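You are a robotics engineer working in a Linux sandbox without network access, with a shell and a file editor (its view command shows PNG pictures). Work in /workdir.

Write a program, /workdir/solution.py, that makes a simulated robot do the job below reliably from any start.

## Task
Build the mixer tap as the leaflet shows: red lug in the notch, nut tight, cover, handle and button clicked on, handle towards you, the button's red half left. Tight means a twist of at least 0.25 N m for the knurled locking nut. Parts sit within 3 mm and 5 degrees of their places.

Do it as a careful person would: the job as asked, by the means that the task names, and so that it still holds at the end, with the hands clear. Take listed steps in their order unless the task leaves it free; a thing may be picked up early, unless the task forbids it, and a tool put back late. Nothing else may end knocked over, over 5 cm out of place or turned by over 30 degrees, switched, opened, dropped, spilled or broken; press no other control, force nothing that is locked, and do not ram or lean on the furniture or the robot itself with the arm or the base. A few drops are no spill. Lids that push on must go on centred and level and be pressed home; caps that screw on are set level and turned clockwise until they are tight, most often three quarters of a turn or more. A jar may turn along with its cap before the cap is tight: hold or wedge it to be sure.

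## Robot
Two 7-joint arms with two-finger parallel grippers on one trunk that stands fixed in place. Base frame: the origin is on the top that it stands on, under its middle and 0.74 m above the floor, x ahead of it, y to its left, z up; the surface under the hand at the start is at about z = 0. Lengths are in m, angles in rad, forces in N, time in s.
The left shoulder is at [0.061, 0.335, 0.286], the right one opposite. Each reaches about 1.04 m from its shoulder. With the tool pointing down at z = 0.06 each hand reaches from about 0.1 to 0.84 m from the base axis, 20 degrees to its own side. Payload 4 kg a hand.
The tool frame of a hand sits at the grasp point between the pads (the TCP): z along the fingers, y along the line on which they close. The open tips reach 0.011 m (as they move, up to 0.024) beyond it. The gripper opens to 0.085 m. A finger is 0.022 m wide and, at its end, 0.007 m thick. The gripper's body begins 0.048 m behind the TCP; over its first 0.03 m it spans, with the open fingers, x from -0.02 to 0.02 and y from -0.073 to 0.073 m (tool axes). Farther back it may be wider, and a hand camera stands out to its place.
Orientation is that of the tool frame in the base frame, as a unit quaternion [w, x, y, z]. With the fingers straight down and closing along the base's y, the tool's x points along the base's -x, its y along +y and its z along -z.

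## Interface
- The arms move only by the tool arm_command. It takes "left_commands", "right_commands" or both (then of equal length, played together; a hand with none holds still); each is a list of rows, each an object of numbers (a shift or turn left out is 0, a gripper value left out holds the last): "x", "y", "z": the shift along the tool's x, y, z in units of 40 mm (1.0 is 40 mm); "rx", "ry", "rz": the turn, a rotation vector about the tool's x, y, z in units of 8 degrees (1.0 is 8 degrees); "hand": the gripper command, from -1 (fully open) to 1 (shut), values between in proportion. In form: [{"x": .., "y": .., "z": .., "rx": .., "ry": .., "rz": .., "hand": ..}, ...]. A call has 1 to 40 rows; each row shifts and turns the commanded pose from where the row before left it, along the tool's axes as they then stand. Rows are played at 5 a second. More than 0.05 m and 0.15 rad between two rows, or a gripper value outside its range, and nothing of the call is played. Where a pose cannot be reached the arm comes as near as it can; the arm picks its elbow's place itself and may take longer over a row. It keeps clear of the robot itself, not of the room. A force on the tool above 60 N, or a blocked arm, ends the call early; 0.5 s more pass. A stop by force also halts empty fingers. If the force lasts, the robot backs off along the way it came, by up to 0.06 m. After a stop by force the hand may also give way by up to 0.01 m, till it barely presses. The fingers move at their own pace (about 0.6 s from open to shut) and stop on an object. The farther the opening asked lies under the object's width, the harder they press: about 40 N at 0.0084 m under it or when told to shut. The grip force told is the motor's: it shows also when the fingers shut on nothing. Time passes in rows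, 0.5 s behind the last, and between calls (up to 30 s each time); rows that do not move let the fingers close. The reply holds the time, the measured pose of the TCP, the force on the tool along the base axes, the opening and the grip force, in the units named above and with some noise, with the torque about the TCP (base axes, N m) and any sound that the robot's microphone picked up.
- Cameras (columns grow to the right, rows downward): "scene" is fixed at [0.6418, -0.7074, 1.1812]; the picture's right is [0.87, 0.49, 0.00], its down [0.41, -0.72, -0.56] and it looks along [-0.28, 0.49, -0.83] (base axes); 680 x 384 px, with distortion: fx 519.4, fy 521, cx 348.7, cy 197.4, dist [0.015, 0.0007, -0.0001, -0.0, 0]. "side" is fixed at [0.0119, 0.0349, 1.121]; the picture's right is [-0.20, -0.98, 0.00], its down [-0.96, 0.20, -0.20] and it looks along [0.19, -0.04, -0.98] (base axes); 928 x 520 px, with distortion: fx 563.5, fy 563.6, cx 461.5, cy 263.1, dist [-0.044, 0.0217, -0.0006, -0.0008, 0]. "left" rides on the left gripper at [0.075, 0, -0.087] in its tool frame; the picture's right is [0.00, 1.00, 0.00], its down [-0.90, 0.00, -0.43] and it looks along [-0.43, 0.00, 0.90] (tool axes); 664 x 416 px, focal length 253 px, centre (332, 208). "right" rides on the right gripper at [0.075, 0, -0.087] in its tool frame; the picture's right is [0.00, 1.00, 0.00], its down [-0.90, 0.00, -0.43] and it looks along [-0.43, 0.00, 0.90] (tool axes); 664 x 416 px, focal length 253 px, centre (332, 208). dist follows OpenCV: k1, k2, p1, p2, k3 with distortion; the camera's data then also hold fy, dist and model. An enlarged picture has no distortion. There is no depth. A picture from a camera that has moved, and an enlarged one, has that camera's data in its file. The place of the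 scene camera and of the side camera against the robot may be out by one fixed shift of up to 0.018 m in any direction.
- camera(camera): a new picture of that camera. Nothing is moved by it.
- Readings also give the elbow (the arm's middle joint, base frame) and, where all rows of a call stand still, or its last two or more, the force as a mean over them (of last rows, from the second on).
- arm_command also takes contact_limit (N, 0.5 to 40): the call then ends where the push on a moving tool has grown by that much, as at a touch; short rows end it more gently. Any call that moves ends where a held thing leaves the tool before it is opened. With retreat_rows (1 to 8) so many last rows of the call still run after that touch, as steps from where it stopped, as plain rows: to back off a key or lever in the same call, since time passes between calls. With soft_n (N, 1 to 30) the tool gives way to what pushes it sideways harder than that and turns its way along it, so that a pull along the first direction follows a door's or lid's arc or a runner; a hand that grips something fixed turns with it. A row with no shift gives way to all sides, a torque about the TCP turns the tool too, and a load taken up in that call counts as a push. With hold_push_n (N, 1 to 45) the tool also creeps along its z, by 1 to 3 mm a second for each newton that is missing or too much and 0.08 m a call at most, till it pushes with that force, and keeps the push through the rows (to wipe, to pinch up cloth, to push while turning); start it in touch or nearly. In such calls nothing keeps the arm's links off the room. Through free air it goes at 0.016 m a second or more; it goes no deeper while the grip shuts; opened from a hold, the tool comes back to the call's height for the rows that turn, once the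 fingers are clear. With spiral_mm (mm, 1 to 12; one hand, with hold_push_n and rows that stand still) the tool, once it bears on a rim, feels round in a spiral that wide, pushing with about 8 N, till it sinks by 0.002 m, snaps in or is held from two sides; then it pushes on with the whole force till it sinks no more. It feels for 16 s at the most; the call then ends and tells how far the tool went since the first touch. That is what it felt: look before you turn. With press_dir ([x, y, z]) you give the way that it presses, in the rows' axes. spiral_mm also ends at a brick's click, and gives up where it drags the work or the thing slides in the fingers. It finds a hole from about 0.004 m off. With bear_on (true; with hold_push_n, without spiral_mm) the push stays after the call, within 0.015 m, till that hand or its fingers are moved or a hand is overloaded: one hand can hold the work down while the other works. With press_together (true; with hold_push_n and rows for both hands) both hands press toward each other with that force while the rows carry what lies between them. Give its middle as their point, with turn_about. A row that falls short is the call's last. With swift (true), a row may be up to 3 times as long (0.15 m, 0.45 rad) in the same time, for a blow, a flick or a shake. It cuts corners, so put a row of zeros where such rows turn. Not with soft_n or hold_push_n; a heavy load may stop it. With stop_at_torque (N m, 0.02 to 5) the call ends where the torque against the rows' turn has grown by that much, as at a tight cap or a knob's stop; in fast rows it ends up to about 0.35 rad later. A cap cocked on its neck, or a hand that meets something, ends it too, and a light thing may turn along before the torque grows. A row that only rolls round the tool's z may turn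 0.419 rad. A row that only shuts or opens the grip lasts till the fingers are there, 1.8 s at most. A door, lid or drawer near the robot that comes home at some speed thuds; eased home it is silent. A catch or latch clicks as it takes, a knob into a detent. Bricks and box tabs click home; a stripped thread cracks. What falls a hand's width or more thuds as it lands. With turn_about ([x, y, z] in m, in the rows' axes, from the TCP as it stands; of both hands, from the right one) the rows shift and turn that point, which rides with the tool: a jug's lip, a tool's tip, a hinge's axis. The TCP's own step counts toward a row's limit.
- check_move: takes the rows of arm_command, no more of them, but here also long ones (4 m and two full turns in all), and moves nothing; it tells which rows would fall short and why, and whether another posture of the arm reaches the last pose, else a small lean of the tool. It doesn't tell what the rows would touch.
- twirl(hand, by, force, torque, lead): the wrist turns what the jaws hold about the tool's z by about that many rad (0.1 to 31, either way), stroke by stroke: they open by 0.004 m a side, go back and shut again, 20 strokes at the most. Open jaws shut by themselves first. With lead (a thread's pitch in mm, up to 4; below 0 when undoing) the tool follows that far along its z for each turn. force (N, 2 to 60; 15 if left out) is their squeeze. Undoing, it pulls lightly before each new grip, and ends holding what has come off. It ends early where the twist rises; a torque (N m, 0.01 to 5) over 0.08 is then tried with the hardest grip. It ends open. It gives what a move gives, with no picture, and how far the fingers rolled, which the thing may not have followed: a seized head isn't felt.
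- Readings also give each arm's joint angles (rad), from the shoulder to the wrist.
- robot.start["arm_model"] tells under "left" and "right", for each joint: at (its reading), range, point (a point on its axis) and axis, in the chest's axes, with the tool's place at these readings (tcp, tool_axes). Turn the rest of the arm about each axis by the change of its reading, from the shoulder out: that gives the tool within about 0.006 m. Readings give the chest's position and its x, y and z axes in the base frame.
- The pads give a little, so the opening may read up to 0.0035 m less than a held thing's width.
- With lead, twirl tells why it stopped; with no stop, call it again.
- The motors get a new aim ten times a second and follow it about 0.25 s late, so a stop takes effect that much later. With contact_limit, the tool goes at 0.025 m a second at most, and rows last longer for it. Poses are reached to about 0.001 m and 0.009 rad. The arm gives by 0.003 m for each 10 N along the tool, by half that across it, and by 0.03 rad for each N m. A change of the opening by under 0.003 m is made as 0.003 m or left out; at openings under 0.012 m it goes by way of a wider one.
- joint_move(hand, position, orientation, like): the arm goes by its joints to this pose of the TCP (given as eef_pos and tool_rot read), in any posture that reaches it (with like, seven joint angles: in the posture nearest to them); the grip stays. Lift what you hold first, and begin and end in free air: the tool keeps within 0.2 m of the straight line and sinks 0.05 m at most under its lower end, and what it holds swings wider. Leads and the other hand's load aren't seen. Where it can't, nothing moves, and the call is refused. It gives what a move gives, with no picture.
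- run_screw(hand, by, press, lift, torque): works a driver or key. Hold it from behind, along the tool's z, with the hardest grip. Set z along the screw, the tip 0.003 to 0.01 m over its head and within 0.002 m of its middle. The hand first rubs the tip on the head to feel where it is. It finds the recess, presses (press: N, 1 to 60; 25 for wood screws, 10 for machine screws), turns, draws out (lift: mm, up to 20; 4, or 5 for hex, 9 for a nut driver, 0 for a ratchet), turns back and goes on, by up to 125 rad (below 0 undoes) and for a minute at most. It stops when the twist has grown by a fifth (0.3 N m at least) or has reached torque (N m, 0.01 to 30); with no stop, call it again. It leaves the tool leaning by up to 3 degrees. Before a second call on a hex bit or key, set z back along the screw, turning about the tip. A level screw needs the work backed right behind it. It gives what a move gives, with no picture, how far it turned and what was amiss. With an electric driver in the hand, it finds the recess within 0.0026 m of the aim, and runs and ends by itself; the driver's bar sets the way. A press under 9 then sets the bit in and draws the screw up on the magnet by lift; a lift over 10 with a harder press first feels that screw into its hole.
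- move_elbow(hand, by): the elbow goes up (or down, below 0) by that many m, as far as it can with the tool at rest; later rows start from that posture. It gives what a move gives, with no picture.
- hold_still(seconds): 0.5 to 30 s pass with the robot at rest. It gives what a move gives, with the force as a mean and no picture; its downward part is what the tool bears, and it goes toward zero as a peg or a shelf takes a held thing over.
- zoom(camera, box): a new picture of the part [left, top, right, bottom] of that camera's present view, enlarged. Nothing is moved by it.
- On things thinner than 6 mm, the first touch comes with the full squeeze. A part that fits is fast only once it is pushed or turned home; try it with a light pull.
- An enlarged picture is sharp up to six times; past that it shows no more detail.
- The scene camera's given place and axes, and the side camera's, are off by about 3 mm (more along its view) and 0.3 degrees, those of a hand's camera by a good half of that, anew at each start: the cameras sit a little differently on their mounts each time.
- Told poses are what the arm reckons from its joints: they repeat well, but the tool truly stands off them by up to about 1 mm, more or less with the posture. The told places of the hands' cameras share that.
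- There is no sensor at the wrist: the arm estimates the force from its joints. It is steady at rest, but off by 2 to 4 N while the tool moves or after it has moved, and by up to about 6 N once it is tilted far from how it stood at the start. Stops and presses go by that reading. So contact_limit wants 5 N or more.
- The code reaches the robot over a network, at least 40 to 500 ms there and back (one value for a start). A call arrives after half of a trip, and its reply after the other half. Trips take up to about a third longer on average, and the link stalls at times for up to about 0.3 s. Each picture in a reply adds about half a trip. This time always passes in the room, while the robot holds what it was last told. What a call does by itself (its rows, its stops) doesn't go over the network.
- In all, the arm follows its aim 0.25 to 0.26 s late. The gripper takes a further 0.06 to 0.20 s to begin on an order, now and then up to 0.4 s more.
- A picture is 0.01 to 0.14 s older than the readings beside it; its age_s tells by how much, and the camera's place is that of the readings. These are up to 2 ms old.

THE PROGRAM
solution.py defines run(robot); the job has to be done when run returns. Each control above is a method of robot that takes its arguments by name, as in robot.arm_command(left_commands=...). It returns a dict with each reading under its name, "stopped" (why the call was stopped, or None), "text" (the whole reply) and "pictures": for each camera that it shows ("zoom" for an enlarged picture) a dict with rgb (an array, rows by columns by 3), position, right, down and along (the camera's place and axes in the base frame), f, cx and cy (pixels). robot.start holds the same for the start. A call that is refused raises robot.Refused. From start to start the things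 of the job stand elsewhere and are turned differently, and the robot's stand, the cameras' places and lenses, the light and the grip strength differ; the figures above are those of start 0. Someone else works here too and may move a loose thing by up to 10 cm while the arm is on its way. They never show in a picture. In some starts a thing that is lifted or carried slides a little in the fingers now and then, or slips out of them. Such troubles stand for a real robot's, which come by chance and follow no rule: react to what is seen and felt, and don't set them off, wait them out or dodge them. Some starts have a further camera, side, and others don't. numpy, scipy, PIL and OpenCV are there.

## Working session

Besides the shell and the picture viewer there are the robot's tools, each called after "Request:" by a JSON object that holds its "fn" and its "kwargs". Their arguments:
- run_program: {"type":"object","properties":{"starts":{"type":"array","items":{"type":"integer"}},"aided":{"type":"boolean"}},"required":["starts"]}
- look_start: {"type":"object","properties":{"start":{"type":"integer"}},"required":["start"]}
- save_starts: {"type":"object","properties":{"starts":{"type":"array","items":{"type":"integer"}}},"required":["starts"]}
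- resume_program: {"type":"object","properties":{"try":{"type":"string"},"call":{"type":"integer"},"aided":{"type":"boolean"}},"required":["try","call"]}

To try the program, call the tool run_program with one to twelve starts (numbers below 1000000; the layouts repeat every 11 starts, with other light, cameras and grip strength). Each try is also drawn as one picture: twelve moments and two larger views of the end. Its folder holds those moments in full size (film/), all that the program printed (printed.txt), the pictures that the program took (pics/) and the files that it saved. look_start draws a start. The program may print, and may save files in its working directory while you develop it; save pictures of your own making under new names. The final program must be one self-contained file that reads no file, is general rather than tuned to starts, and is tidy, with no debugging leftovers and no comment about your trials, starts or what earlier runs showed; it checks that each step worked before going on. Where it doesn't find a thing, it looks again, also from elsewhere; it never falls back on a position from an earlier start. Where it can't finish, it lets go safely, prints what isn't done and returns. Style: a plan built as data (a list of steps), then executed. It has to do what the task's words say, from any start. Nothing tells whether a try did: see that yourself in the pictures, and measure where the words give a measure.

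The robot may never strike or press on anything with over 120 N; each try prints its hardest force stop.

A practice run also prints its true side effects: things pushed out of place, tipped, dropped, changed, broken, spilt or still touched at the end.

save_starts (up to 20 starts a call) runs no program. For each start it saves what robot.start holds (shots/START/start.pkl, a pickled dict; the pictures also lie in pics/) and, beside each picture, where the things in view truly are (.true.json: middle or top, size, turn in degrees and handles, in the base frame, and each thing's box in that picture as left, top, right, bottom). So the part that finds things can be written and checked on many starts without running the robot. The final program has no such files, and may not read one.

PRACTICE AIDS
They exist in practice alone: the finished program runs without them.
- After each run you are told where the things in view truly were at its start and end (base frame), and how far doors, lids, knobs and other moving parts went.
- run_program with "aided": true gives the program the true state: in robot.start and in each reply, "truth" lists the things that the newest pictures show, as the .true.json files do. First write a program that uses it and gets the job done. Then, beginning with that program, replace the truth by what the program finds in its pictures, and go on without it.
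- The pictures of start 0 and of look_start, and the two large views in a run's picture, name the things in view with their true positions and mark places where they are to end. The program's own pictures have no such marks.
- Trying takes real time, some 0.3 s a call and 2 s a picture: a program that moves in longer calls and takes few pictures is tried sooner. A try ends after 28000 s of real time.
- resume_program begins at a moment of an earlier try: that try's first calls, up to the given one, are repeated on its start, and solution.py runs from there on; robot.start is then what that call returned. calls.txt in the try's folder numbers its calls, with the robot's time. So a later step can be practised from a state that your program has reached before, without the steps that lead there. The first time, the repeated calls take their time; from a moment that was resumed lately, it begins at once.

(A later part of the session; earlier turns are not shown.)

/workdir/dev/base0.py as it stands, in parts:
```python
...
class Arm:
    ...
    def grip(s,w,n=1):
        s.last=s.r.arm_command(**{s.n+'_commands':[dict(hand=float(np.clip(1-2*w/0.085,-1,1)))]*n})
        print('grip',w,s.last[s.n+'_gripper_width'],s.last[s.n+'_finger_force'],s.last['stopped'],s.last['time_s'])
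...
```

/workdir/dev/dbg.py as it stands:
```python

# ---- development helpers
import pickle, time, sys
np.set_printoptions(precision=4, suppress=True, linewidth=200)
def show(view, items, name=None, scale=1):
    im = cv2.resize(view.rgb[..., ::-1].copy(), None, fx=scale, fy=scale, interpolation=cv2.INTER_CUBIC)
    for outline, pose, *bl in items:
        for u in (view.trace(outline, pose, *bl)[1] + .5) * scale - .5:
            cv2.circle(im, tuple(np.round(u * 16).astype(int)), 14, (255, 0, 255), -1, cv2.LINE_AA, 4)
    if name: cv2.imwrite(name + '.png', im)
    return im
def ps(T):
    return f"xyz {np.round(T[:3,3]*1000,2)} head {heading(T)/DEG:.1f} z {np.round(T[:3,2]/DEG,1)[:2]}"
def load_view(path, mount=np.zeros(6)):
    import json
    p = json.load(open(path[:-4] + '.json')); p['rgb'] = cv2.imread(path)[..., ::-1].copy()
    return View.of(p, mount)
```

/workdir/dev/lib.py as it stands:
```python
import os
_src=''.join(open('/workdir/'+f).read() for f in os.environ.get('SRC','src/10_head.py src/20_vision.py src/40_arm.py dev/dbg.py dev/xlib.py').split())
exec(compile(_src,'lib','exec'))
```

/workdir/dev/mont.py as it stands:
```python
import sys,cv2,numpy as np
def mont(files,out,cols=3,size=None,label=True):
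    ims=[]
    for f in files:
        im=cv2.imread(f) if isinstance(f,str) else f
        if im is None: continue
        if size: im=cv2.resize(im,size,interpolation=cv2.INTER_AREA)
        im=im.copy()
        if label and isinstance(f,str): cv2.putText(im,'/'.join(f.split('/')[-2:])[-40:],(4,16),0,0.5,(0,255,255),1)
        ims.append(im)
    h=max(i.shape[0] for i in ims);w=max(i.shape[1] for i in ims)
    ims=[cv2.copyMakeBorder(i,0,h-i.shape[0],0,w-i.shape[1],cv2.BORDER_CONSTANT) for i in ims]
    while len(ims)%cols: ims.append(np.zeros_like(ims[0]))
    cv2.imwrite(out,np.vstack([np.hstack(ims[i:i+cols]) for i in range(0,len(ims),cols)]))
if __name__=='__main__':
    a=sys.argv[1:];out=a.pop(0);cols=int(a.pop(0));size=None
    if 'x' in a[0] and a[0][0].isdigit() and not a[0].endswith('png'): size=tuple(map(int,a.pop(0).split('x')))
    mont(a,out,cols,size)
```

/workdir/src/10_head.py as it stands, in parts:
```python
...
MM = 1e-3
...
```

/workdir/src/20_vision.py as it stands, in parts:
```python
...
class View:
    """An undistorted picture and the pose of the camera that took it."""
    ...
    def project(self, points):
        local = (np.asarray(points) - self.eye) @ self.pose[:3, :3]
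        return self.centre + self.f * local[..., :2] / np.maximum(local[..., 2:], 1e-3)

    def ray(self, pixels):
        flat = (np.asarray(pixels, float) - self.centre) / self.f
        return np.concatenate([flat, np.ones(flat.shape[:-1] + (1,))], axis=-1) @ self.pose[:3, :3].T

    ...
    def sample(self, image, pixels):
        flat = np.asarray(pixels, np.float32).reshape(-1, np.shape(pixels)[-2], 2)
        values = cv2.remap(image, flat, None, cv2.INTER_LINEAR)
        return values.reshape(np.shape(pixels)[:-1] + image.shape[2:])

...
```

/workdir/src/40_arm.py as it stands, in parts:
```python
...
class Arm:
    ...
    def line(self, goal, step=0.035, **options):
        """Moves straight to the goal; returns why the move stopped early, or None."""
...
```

```bash
cd /workdir; R=runs/011_start0; cat $R/printed.txt | cut -c1-330 | awk '/===== 0/,/===== 1/'; cat $R/printed.txt | cut -c1-400 | awk '/===== 5/,/===== 9/'; python3 dev/mont.py my/m.png 3 $R/gasket_lift.png $R/gasket_hover.png $R/cart_lift.png $R/cart_hover.png $R/cart_scene.png $R/cart_done.png $R/nut_table.png $R/nut_lift.png $R/dome_lift.png $R/dome_done.png $R/handle_table.png $R/handle_lift.png
```

```text
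===== 0 gasket 87.3
goto left xyz [300. 277. 270.] head 77.0 z [0. 0.] ok True err [-0.2  0.   0.5] 0.24 dt 11.0
gasket table xyz [299.16 275.39  13.97] head 0.0 z [-0.  0.] 0.8530073421668434
None z 38.2 F [ 0.6 -3.2  1.3] T [0.41 0.07 0.08] w 22.0 ff 0.1 t 105.3
closed z 40.3 F [ 0.7 -3.1  3.8] T [0.43 0.24 0.11] w 8.4 ff 40.4 t 106.4
stopped in row 3 (left hand): the held thing left the tool; the commanded pose is now the measured one z 67.4 F [ 0.1 -1.8 -0.4] T [0.32 0.06 0.11] w 0.0 ff 32.4 t 107.6
gasket in hand lift expected xyz [299.37 274.84  40.97] head 0.0 z [-0.2  0.1] seen xyz [300.32 273.27  46.7 ] head -0.0 z [-0.4 -0.1] 0.12
z 270.5 F [-0.4 -2.9 -0.7] T [ 0.44 -0.07  0.16] w 0.0 ff 31.4 t 110.6
goto left xyz [ 277.61 -101.18  270.  ] head 90.0 z [-0.1  0.1] ok True err [-0.3 -0.1 -0.4] 0.29 dt 4.1
gasket in hand hover expected xyz [ 254.75 -101.11  129.9 ] head 13.1 z [-0.2 -0.2] seen xyz [ 255.6  -100.15  126.61] head 13.1 z [0.  0.9] 0.16
z 148.5 F [-0.4 -2.2  1.3] T [ 0.35 -0.18  0.1 ] w 0.0 ff 31.7 t 124.4
down to 0.1165 part xyz [ 254.05 -101.51  116.5 ] head 13.1 z [-0.2 -0.2] z 142.9 F [ 0.8 -2.6  1. ] T [0.41 0.03 0.08] w 0.0 ff 31.4 t 125.8  | 
z 143.2 F [ 1.  -1.6  1.1] T [0.22 0.1  0.05] w 18.1 ff 0.0 t 129.2  | 
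 | 
done xyz [ 259.21 -108.42   25.73] head -180.0 z [ 0.9 -0.4] 0.12566353587134677
===== 1 plinth 132.1
===== 5 cart 328.8
goto right xyz [384.5 -94.7 270. ] head 39.8 z [0. 0.] ok True err [-0.1 -0.2 -0.1] 0.16 dt 8.8
cart table xyz [384.05 -95.21  -0.1 ] head 39.8 z [-0.  0.] 0.8466994621875449
None z 66.4 F [ 0.7 -0.9  0.7] T [-0.06  0.12  0.13] w 41.6 ff 0.1 t 343.9
closed z 66.5 F [ 0.8 -0.9  1. ] T [-0.04  0.13  0.13] w 23.9 ff 39.8 t 345.2
None z 107.5 F [ 0.3 -0.5 -2.9] T [0.04 0.03 0.04] w 23.9 ff 39.7 t 346.9
cart in hand lift expected xyz [384.11 -95.08  40.9 ] head 39.8 z [ 0.  -0.1] seen xyz [384.12 -95.12  40.39] head 39.8 z [-0.2  0. ] 0.53
z 271.0 F [ 0.3 -0.8 -1.7] T [0.16 0.08 0.11] w 23.9 ff 39.6 t 349.6
goto right xyz [ 255.24 -100.37  270.  ] head 180.0 z [ 0.1 -0.4] ok True err [-0.  -0.5  0. ] 0.26 dt 7.3
cart in hand hover expected xyz [ 255.58 -100.26  130.49] head 179.9 z [-0.1 -0. ] seen xyz [ 256.11 -100.72  129.22] head 179.9 z [1.3 0.3] 0.45
z 188.5 F [ 0.  -1.1 -0.3] T [0.09 0.03 0.08] w 23.7 ff 39.3 t 365.3
down to 0.104 part xyz [ 254.95 -100.59  103.69] head 179.9 z [0.  0.1] z 170.8 F [-0.6  0.  -0.2] T [-0.01 -0.09  0.08] w 23.7 ff 39.4 t 367.8  | 
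down to 0.09 part xyz [ 255.65 -100.29   89.89] head 179.9 z [0.  0.1] z 157.0 F [-0.1 -0.4 -0.2] T [ 0.06  0.15 -0.04] w 23.7 ff 39.7 t 369.4  | 
down to 0.07 part xyz [ 256.62 -100.16   85.99] head 179.9 z [-0.2 -0. ] z 153.1 F [2.1 1.  0.8] T [0.15 0.1  0.02] w 23.7 ff 40.1 t 372.4  | stopped in row 11 (right hand): the force on the tool changed by as much as was asked; the commanded pose now lies on the row's line, as far along as the tool got
z 152.8 F [ 0.2  0.8 -1. ] T [-0.09  0.05  0.02] w 38.4 ff 0.0 t 374.2  | 
 | 
done xyz [ 257.2  -104.95   86.05] head 180.0 z [0.2 0.5] 0.5505034260820039
goto right xyz [ 300. -450.  350.] head 180.0 z [0. 0.] ok True err [ 0.1 -0.2 -0.3] 0.26 dt 15.1
===== 6 nut 392.2
goto left xyz [179.  220.5 270. ] head 180.0 z [0. 0.] ok True err [-0.5  0.2 -0.2] 0.32 dt 15.5
nut table xyz [178.24 219.45  -0.54] head -0.0 z [-0.  0.] 0.6044271700985469
None z 146.2 F [-2.5 -1.6  0.3] T [ 0.21 -0.32  0.15] w 69.2 ff 0.0 t 415.4
closed z 147.1 F [-2.5 -1.7 -0.1] T [ 0.18 -0.31  0.15] w 37.9 ff 0.1 t 416.8
the arm fell short z 186.5 F [ 1.2 -2.1 -1.2] T [0.32 0.11 0.06] w 37.9 ff 0.2 t 418.3
nut in hand lift expected xyz [178.44 218.45  38.86] head -0.0 z [-0.  0.] seen xyz [171.6  218.57  40.87] head -0.0 z [ 0.1 -0.4] 0.18
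z 270.5 F [-0.3 -1.7 -1.3] T [0.23 0.05 0.06] w 37.9 ff 0.1 t 420.2
goto left xyz [ 255.42 -102.4   327.88] head 90.0 z [ 0.1 -0.1] ok True err [-0.   0.1  0.4] 0.28 dt 16.8
nut in hand hover expected xyz [ 254.26 -101.57  162.16] head -90.3 z [0.2 0.1] seen xyz [253.72 -98.56 160.79] head -90.3 z [0.4 0.9] 0.2
z 301.8 F [-0.7 -1.7 -0.9] T [ 0.18 -0.1   0.11] w 37.9 ff 0.1 t 441.1
down to 0.1 part xyz [ 254.8  -101.14  101.06] head -90.3 z [-0.2 -0.1] z 248.7 F [ 0.1 -0.4 -0.5] T [-0.06 -0.05  0.19] w 37.9 ff 0.1 t 447.4  | 
z 248.5 F [-0.2  0.  -1. ] T [-0.13 -0.09  0.18] w 0.0 ff 31.5 t 449.9  | fingers rolled: 0.0 strokes: 0 stopped: the jaws are shut, and hold nothing
z 248.4 F [-0.2  0.1 -1. ] T [-0.16 -0.1   0.18] w 64.0 ff 0.2 t 452.2  | 
 | 
done xyz [254.79 -94.08 112.84] head 180.0 z [-0.7 -2.5] 0.43231150800808316
goto left xyz [300. 450. 350.] head 180.0 z [0. 0.] ok True err [-0.2  0.   0.1] 0.2 dt 5.0
===== 7 dome 459.7
goto right xyz [ 334.4 -370.6  270. ] head 180.0 z [0. 0.] ok True err [ 0.6  0.4 -0.2] 0.26 dt 1.8
dome table xyz [ 334.04 -370.91    0.06] head -0.0 z [-0.  0.] 0.968183082860785
None z 23.6 F [-0.4 -0.7  0.1] T [0.01 0.1  0.11] w 75.6 ff 0.0 t 468.2
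closed z 23.4 F [-0.4 -0.8  0.4] T [0.03 0.08 0.09] w 57.3 ff 40.0 t 469.6
None z 63.7 F [ 0.2 -0.7 -2.5] T [0.11 0.11 0.06] w 57.3 ff 40.2 t 471.1
dome in hand lift expected xyz [ 334.28 -370.81   40.36] head -0.0 z [-0.1 -0. ] seen xyz [ 334.68 -371.14   39.98] head 0.0 z [-0.2  0.2] 0.82
z 269.7 F [ 0.  -0.3 -1.2] T [ 0.07  0.18 -0.09] w 57.3 ff 40.0 t 474.1
goto right xyz [ 254.52 -100.1   270.  ] head 180.0 z [0.  0.2] ok True err [ 0.2 -0.1  0. ] 0.14 dt 16.0
dome in hand hover expected xyz [ 255.93 -100.04  161.98] head 0.1 z [-0.1 -0. ] seen xyz [256.1  -99.96 162.22] head 0.1 z [-0.2 -0. ] 0.83
z 177.4 F [-0.3 -0.8 -0.1] T [0.03 0.01 0.1 ] w 57.3 ff 39.6 t 496.9
down to 0.12 part xyz [ 256.09 -100.37  120.22] head -0.3 z [-0.2 -0. ] z 143.7 F [ 1.1 -0.8 -0.6] T [0.06 0.22 0.11] w 57.3 ff 39.9 t 500.0  | 
down to 0.1 part xyz [ 255.79 -100.52  112.12] head -0.3 z [-0.2  0.1] z 135.6 F [ 0.6 -1.2  0.2] T [0.03 0.   0.17] w 57.3 ff 39.2 t 503.2  | stopped in row 12 (right hand): the force on the tool changed by as much as was asked; the commanded pose now lies on the row's line, as far along as the tool got
down to 0.1 part xyz [256.49 -99.53 109.72] head -0.5 z [-0.4 -0.1] z 133.2 F [-2.2 -5.6 26.7] T [ 0.04  0.02 -0.06] w 57.3 ff 39.4 t 506.3  | 
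z 133.5 F [-0.2 -0.4 -0.6] T [0.08 0.   0.04] w 72.0 ff 0.0 t 509.1  | 
 | 
done xyz [255.19 -99.38 111.38] head 180.0 z [3.2 0.1] 0.8038391900426418
===== 8 handle 512.2
goto right xyz [ 202.68 -271.67   92.07] head 148.0 z [0. 0.] ok False err [ 52.  170.7 188.1] 31.89 dt 0.0
goto right xyz [ 201.67 -267.32   92.07] head -122.0 z [0. 0.] ok False err [ 53.  166.3 188.1] 58.12 dt 0.0
goto right xyz [ 197.32 -268.33   92.07] head -32.0 z [0. 0.] ok False err [ 57.4 167.3 188.1] 148.12 dt 0.0
goto right xyz [ 172. -253.  270.] head 148.2 z [0. 0.] ok True err [-0.4 -0.5  0. ] 0.28 dt 3.8
handle table xyz [ 172.49 -247.7    -1.08] head -31.8 z [0. 0.] 0.14967374637321113
None z 169.5 F [ 0.2 -0.9 -1.2] T [0.07 0.09 0.04] w 58.0 ff 0.1 t 522.7
closed z 169.4 F [ 0.1 -0.8 -1.1] T [0.04 0.06 0.06] w 28.0 ff 0.0 t 524.0
the arm fell short z 210.2 F [-0.3 -0.6 -1.5] T [ 0.04  0.06 -0.01] w 28.0 ff 0.0 t 525.6
handle in hand lift expected xyz [ 173.21 -246.86   39.72] head -31.8 z [-0.1 -0.1] seen xyz [ 170.68 -248.78   39.63] head -31.8 z [-0.1  0.2] 0.14
z 269.3 F [ 0.9  0.5 -2.4] T [-0.09  0.09 -0.08] w 28.0 ff 0.2 t 527.3
goto right xyz [253.06 -96.66 350.71] head 0.1 z [-0.1  0.3] ok True err [-0.1  0.1  0.1] 0.13 dt 10.5
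handle in hand hover expected xyz [ 255.5  -100.02  162.21] head -180.0 z [ 0.  -0.1] seen xyz [ 258.46 -105.86  156.07] head -180.0 z [-0. -0.] 0.17
z 324.5 F [-0.5  0.5 -0.1] T [-0.05  0.08  0.07] w 28.0 ff 0.1 t 542.9
down to 0.125 part xyz [255.   -99.82 124.51] head -180.0 z [ 0.  -0.1] z 295.0 F [-0.2  0.1  0.2] T [-0.1  -0.08  0.16] w 28.0 ff 0.2 t 549.6  | 
down to 0.125 part xyz [255.   -99.72 124.71] head -180.0 z [ 0.  -0.1] z 295.2 F [-0.1  0.1  0.3] T [-0.08 -0.06  0.16] w 28.0 ff 0.0 t 550.5  | 
z 295.2 F [-0.1  0.1  0.3] T [-0.09 -0.07  0.15] w 54.0 ff 0.0 t 552.6  | 
 | 
done xyz [259.9  -99.13 125.62] head -180.0 z [-1.9  0.2] 0.2454090607790151
===== 9 button 555.3
```

View /workdir/my/m.png

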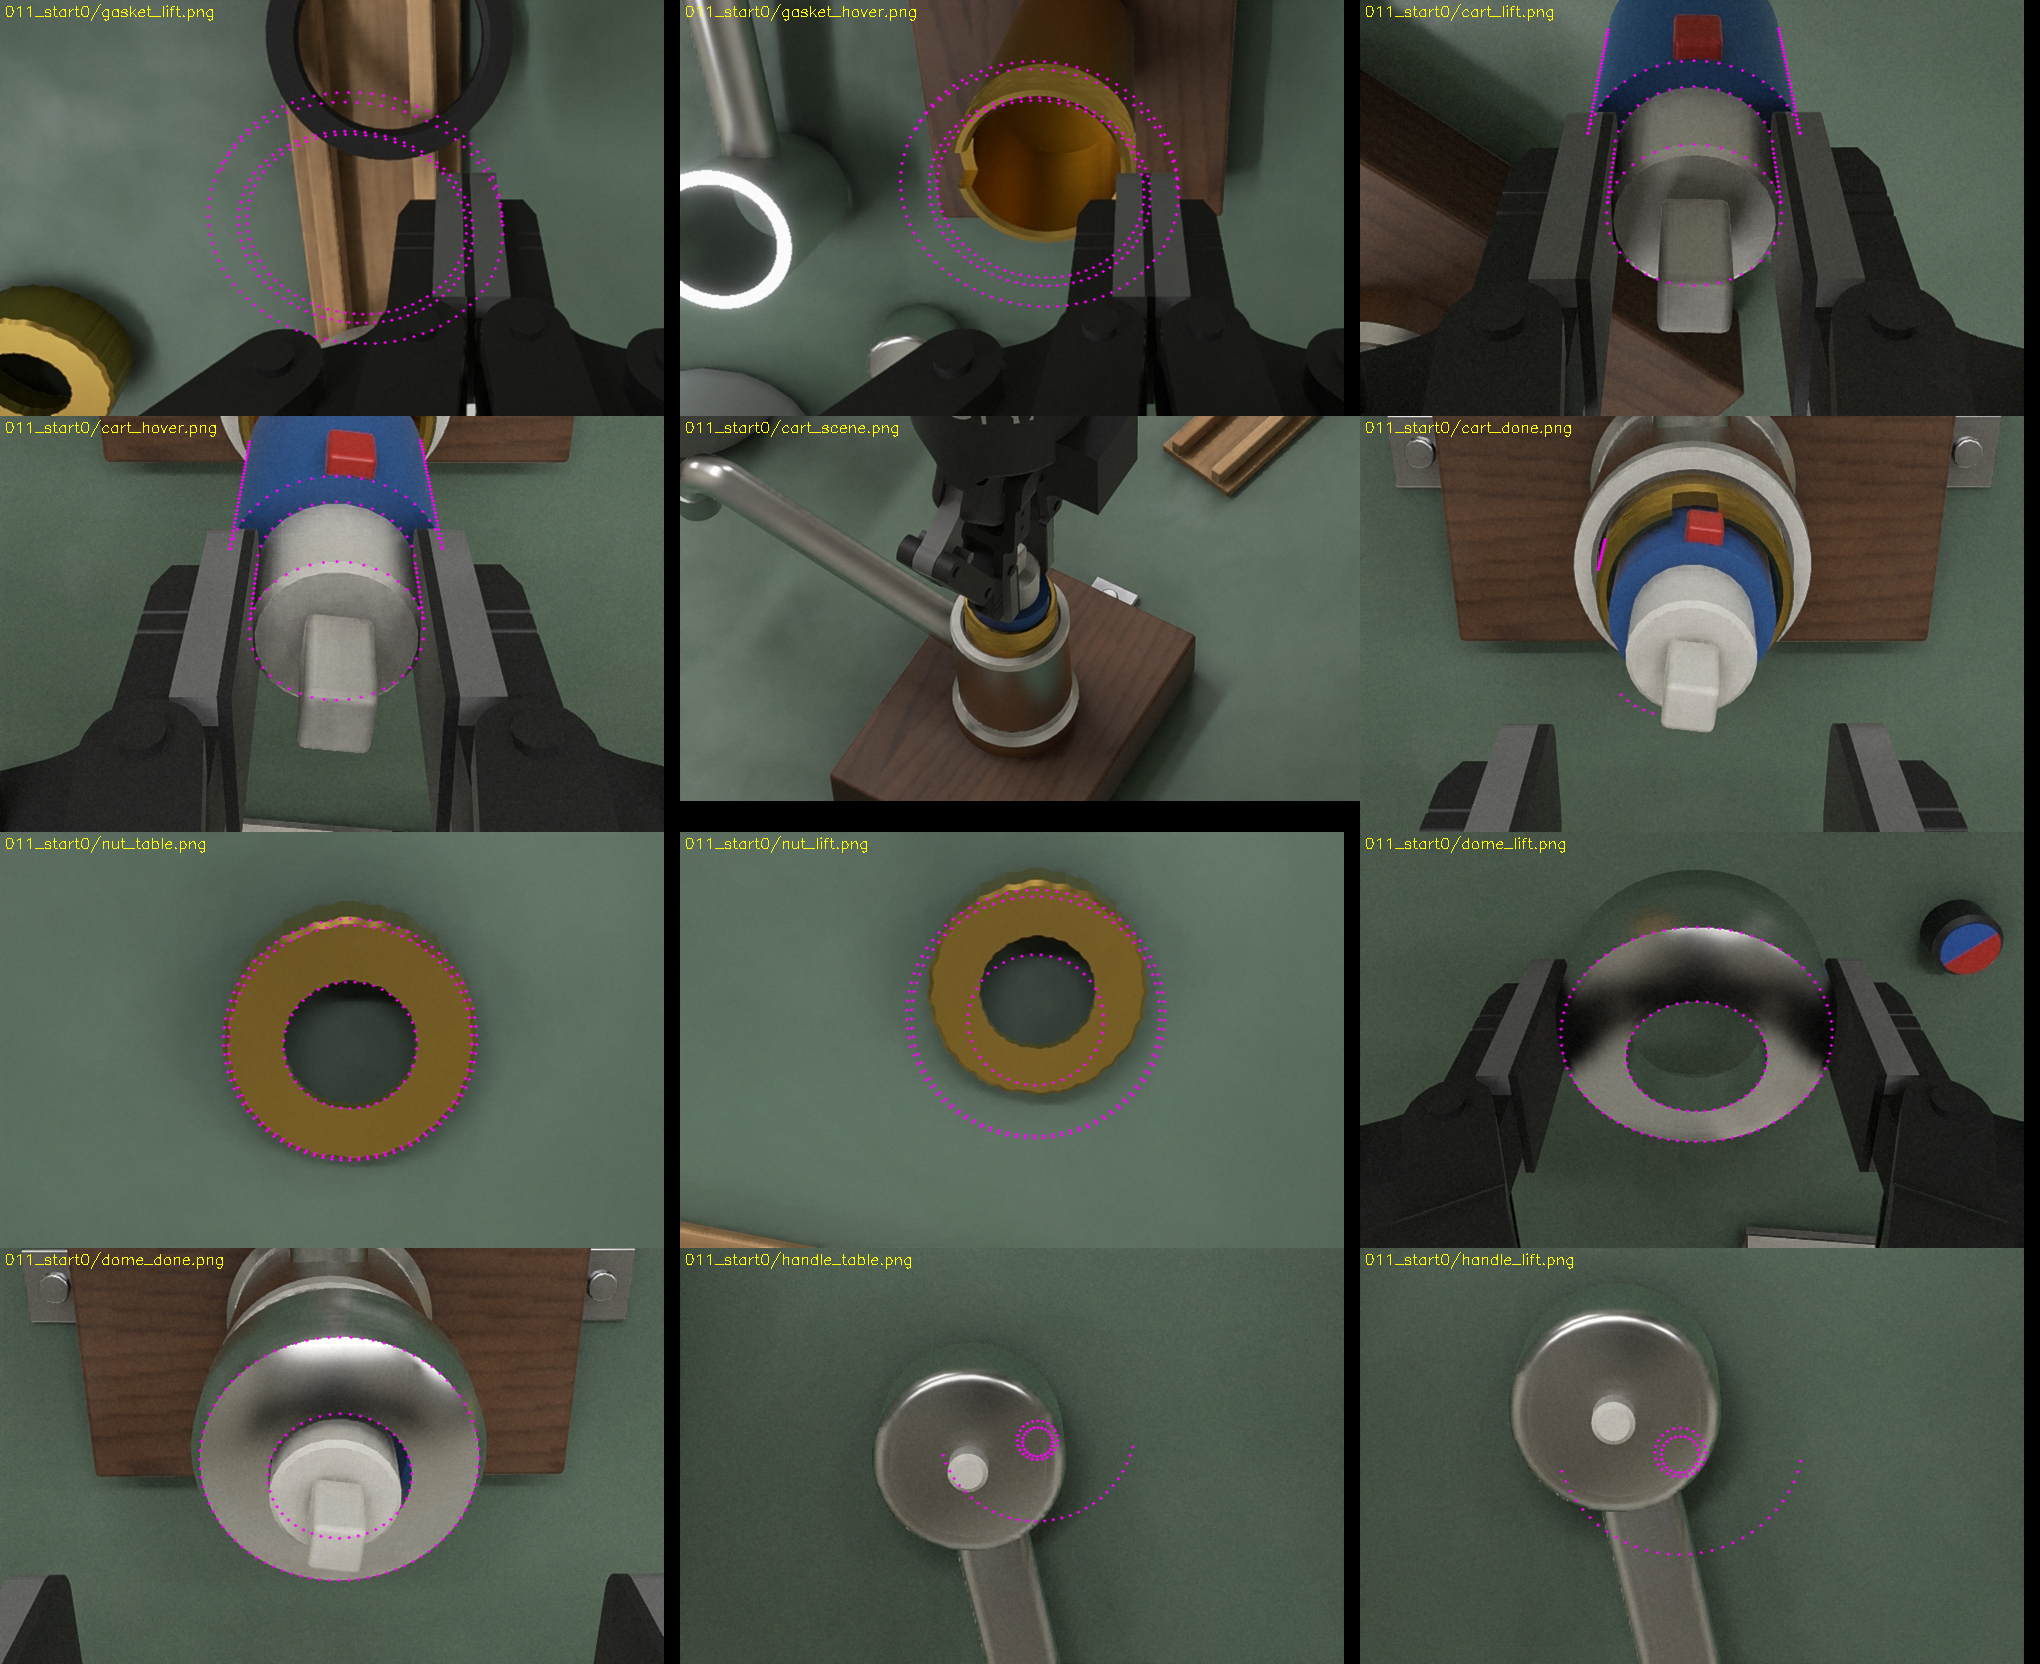

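```bash
cd /workdir; python3 dev/mont.py my/m.png 3 $(for i in 0 1 2 3 4 5 6 7 8 9 10; do ls shots/$i/pics/*scene.png; done); python3 - <<'EOF'
import pickle,json,glob,numpy as np
for i in range(11):
    s=pickle.load(open(f'/workdir/shots/{i}/start.pkl','rb'))
    T={}
    for f in glob.glob(f'/workdir/shots/{i}/pics/*.true.json')+glob.glob(f'/workdir/shots/{i+11}/pics/*.true.json'):
        d=json.load(open(f))
        for t in (d if isinstance(d,list) else d.get('things',[])):
            c=t.get('centre') or t.get('middle') or t.get('top')
            T[(t['name'],round(c[0],2),round(c[1],2))]=t
    print(i,'L',s['left_eef_pos'],'R',s['right_eef_pos'])
    print('   ',' '.join(f"{k[0].split()[-1]}({k[1]},{k[2]})" for k in sorted(T)))
EOF
```

```text
0 L [0.4685, 0.4557, 0.2931] R [0.3694, -0.0699, 0.3981]
    gasket(0.3,0.28) cover(0.33,-0.37) button(0.34,-0.29) nut(0.18,0.22) leaflet(0.6,-0.15) ring(0.45,0.18) rest(0.28,0.19) ring(0.26,0.11) ring(0.28,0.19) spout(0.14,-0.09) carton(0.63,0.37) handle(0.2,-0.27) cartridge(0.39,-0.09)
1 L [0.4478, 0.4618, 0.3022] R [0.3759, -0.0091, 0.3347]
    gasket(0.17,0.33) cover(0.29,-0.4) button(0.42,-0.34) nut(0.3,0.12) leaflet(0.54,-0.06) ring(0.08,0.2) rest(0.17,0.24) ring(0.17,0.24) ring(0.18,0.16) spout(0.37,-0.06) carton(0.58,0.42) handle(0.18,-0.29) cartridge(0.25,0.27)
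2 L [0.4063, 0.4423, 0.367] R [0.373, 0.0477, 0.3426]
    gasket(0.24,0.34) cover(0.33,-0.29) button(0.4,-0.31) nut(0.01,0.15) leaflet(0.52,0.09) ring(0.32,0.29) rest(0.23,0.26) ring(0.22,0.17) ring(0.23,0.17) ring(0.23,0.26) spout(0.1,-0.19) carton(0.63,0.47) handle(0.34,-0.18) cartridge(0.14,-0.01)
3 L [0.4855, 0.419, 0.3113] R [0.3665, -0.0844, 0.3302]
    gasket(0.14,0.23) cover(0.41,-0.37) button(0.39,-0.28) nut(0.43,0.28) leaflet(0.57,-0.18) ring(0.4,0.18) rest(0.16,0.15) ring(0.16,0.15) ring(0.19,0.07) spout(0.17,-0.1) carton(0.63,0.37) handle(0.29,-0.29) cartridge(0.37,-0.12)
4 L [0.4305, 0.4495, 0.386] R [0.3739, -0.0405, 0.3238]
    gasket(0.2,0.28) cover(0.35,-0.42) button(0.28,-0.33) nut(0.4,0.22) leaflet(0.51,-0.05) ring(-0.03,0.09) rest(0.2,0.19) ring(0.19,0.11) ring(0.2,0.19) spout(0.26,-0.06) carton(0.58,0.42) handle(0.21,-0.24) cartridge(0.25,0.39)
5 L [0.3767, 0.5012, 0.3203] R [0.3752, 0.0268, 0.2689]
    gasket(0.23,0.33) cover(0.32,-0.38) button(0.35,-0.18) nut(0.32,0.16) leaflet(0.56,0.07) ring(0.12,0.16) rest(0.23,0.24) ring(0.23,0.16) ring(0.23,0.24) spout(0.09,-0.22) carton(0.63,0.47) handle(0.37,-0.1) cartridge(0.47,0.39)
6 L [0.3607, 0.286, 0.3751] R [0.3738, -0.0408, 0.3466]
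    gasket(0.17,0.17) cover(0.43,-0.34) button(0.37,-0.14) nut(0.36,0.3) leaflet(0.59,0.05) ring(0.4,-0.04) rest(0.14,0.1) ring(0.1,0.01) ring(0.14,0.1) spout(0.18,-0.19) carton(0.63,0.42) handle(0.32,-0.24) cartridge(0.03,0.22)
7 L [0.4328, 0.4538, 0.2982] R [0.3755, 0.0241, 0.3619]
    gasket(0.4,0.31) cover(0.07,-0.19) button(0.1,-0.09) nut(0.33,0.35) leaflet(0.42,-0.09) ring(0.13,0.24) rest(0.36,0.23) ring(0.32,0.16) ring(0.36,0.23) spout(-0.07,0.12) handle(0.24,-0.03) cartridge(0.45,0.14)
8 L [0.3235, 0.1921, 0.3859] R [0.4444, -0.1174, 0.3043]
    gasket(0.21,0.23) cover(0.28,-0.32) button(0.42,-0.36) nut(0.15,-0.02) leaflet(0.59,-0.05) ring(0.41,0.08) block(0.23,-0.42) rest(0.21,0.15) ring(0.21,0.06) ring(0.21,0.15) spout(0.08,-0.16) carton(0.63,0.37) handle(0.34,-0.2) cartridge(0.29,0.06)
9 L [0.4902, 0.4205, 0.3014] R [0.3747, -0.035, 0.315]
    gasket(0.17,0.27) cover(0.41,-0.33) button(0.37,-0.24) nut(0.32,0.18) leaflet(0.5,-0.03) ring(0.12,-0.09) rest(0.19,0.19) ring(0.19,0.19) ring(0.21,0.1) spout(0.22,-0.28) carton(0.63,0.37) handle(0.31,-0.29) cartridge(0.11,0.02)
10 L [0.4309, 0.4557, 0.3598] R [0.3744, 0.0378, 0.269]
    gasket(0.26,0.56) cover(0.29,0.01) button(0.42,0.07) nut(0.05,0.22) leaflet(0.57,0.23) ring(0.41,0.29) block(0.23,-0.12) rest(0.3,0.49) ring(0.3,0.49) ring(0.34,0.42) spout(0.2,0.16) carton(0.63,0.67) handle(0.39,0.17) cartridge(0.07,0.45)
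```

View /workdir/my/m.png

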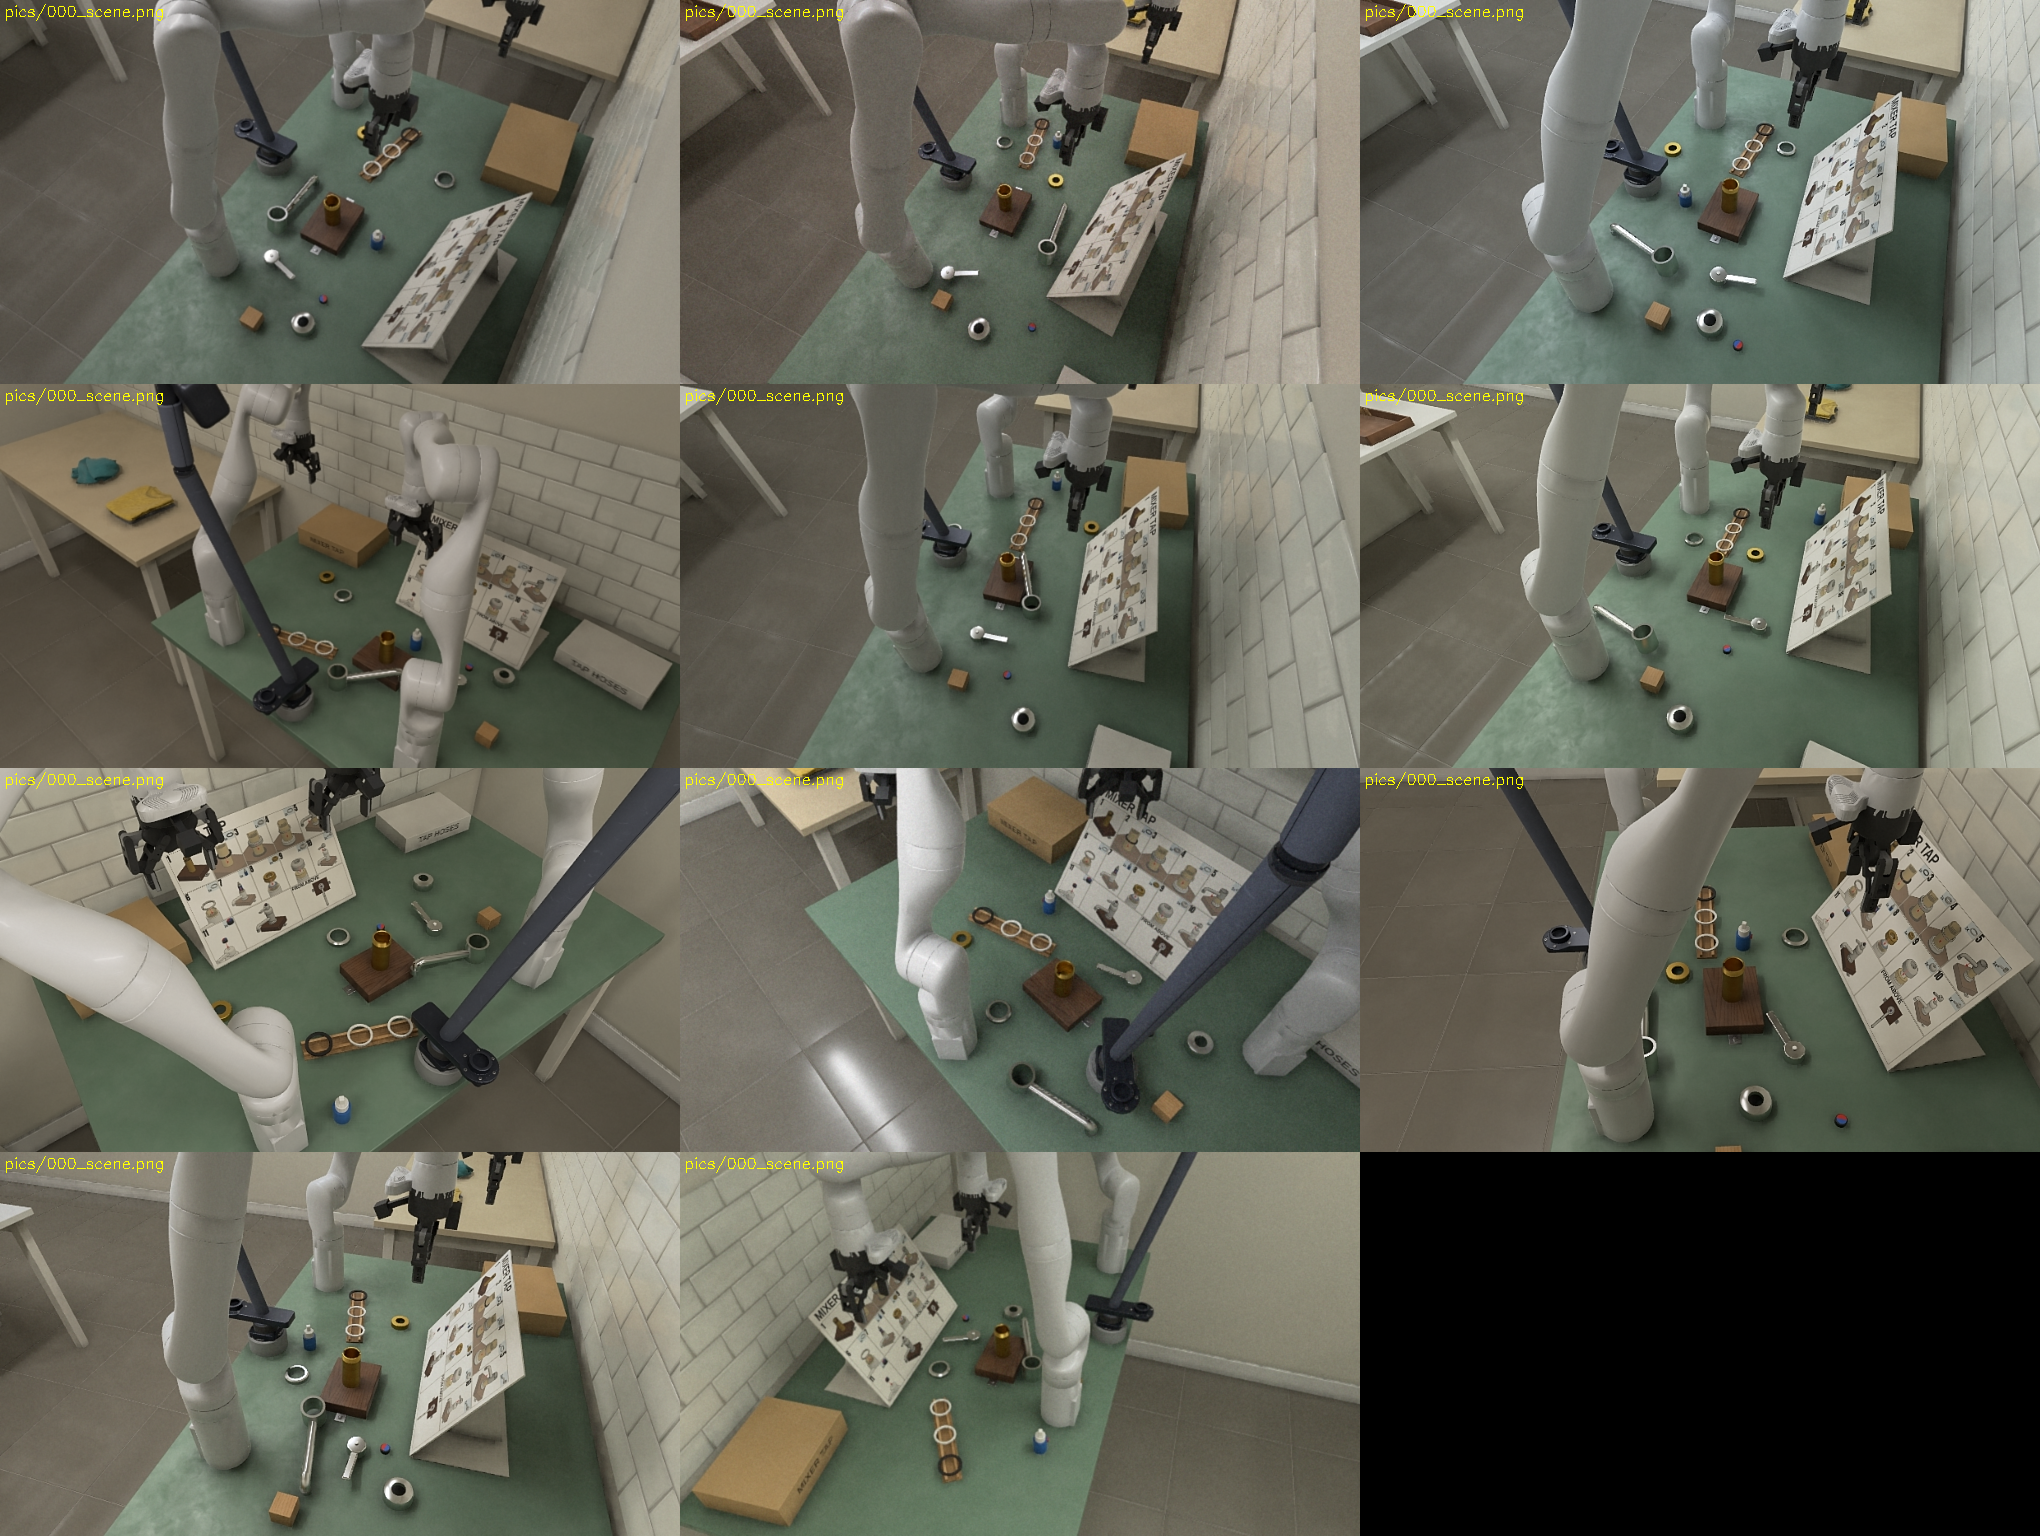

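```bash
cd /workdir
python3 - <<'EOF'
import sys;sys.path.insert(0,'dev')
from lib import *
from mont import mont
S=pickle.load(open('runs/009_start0/views.pkl','rb'))
V={k:View(*S[k][:4]) for k in S}
ax=np.array([.2554,-.1003,0])
# rectify on vertical plane y=ax_y for m3 (oblique) and on levels for m0,m1
ims=[]
for k in ('spout_m0','spout_m1','spout_m3'):
    v=V[k];print(k,v.eye)
    r,z=np.meshgrid(np.arange(-30,200,.25),np.arange(140,30,-.25))
    P=np.dstack([ax[0]-r*MM,np.full_like(r,ax[1]-0.0005),z*MM])
    im=v.sample(v.rgb,v.project(P))[...,::-1].copy()
    for zz in range(40,140,10): cv2.line(im,(0,(140-zz)*4),(920,(140-zz)*4),(0,255,255),1);cv2.putText(im,str(zz),(0,(140-zz)*4),0,.4,(0,255,255))
    for rr in range(0,200,20): cv2.line(im,((rr+30)*4,0),((rr+30)*4,440),(0,255,255),1);cv2.putText(im,str(rr),((rr+30)*4,12),0,.4,(0,255,255))
    ims.append(im)
ims.append(cv2.resize(cv2.imread('runs/011_start0/cart_scene.png'),(760,430)))
mont(ims,'my/m.png',2)
def cross(k1,u1,k2,u2):
    a,b=V[k1],V[k2];d,e=a.ray(u1),b.ray(u2);t=np.linalg.lstsq(np.c_[d,-e],b.eye-a.eye,rcond=None)[0];return (a.eye+d*t[0]-ax)*1000,(b.eye+e*t[1]-ax)*1000
print(cross('spout_m0',[41,221],'spout_m1',[631,214]))
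EOF
```

```text
spout_m0 [ 0.1849 -0.0649  0.275 ]
spout_m1 [ 0.1857 -0.1349  0.2749]
spout_m3 [0.1842 0.0562 0.234 ]
(array([-176.7274,   -0.7843,   97.0246]), array([-177.5037,   -0.8066,   97.4923]))
```

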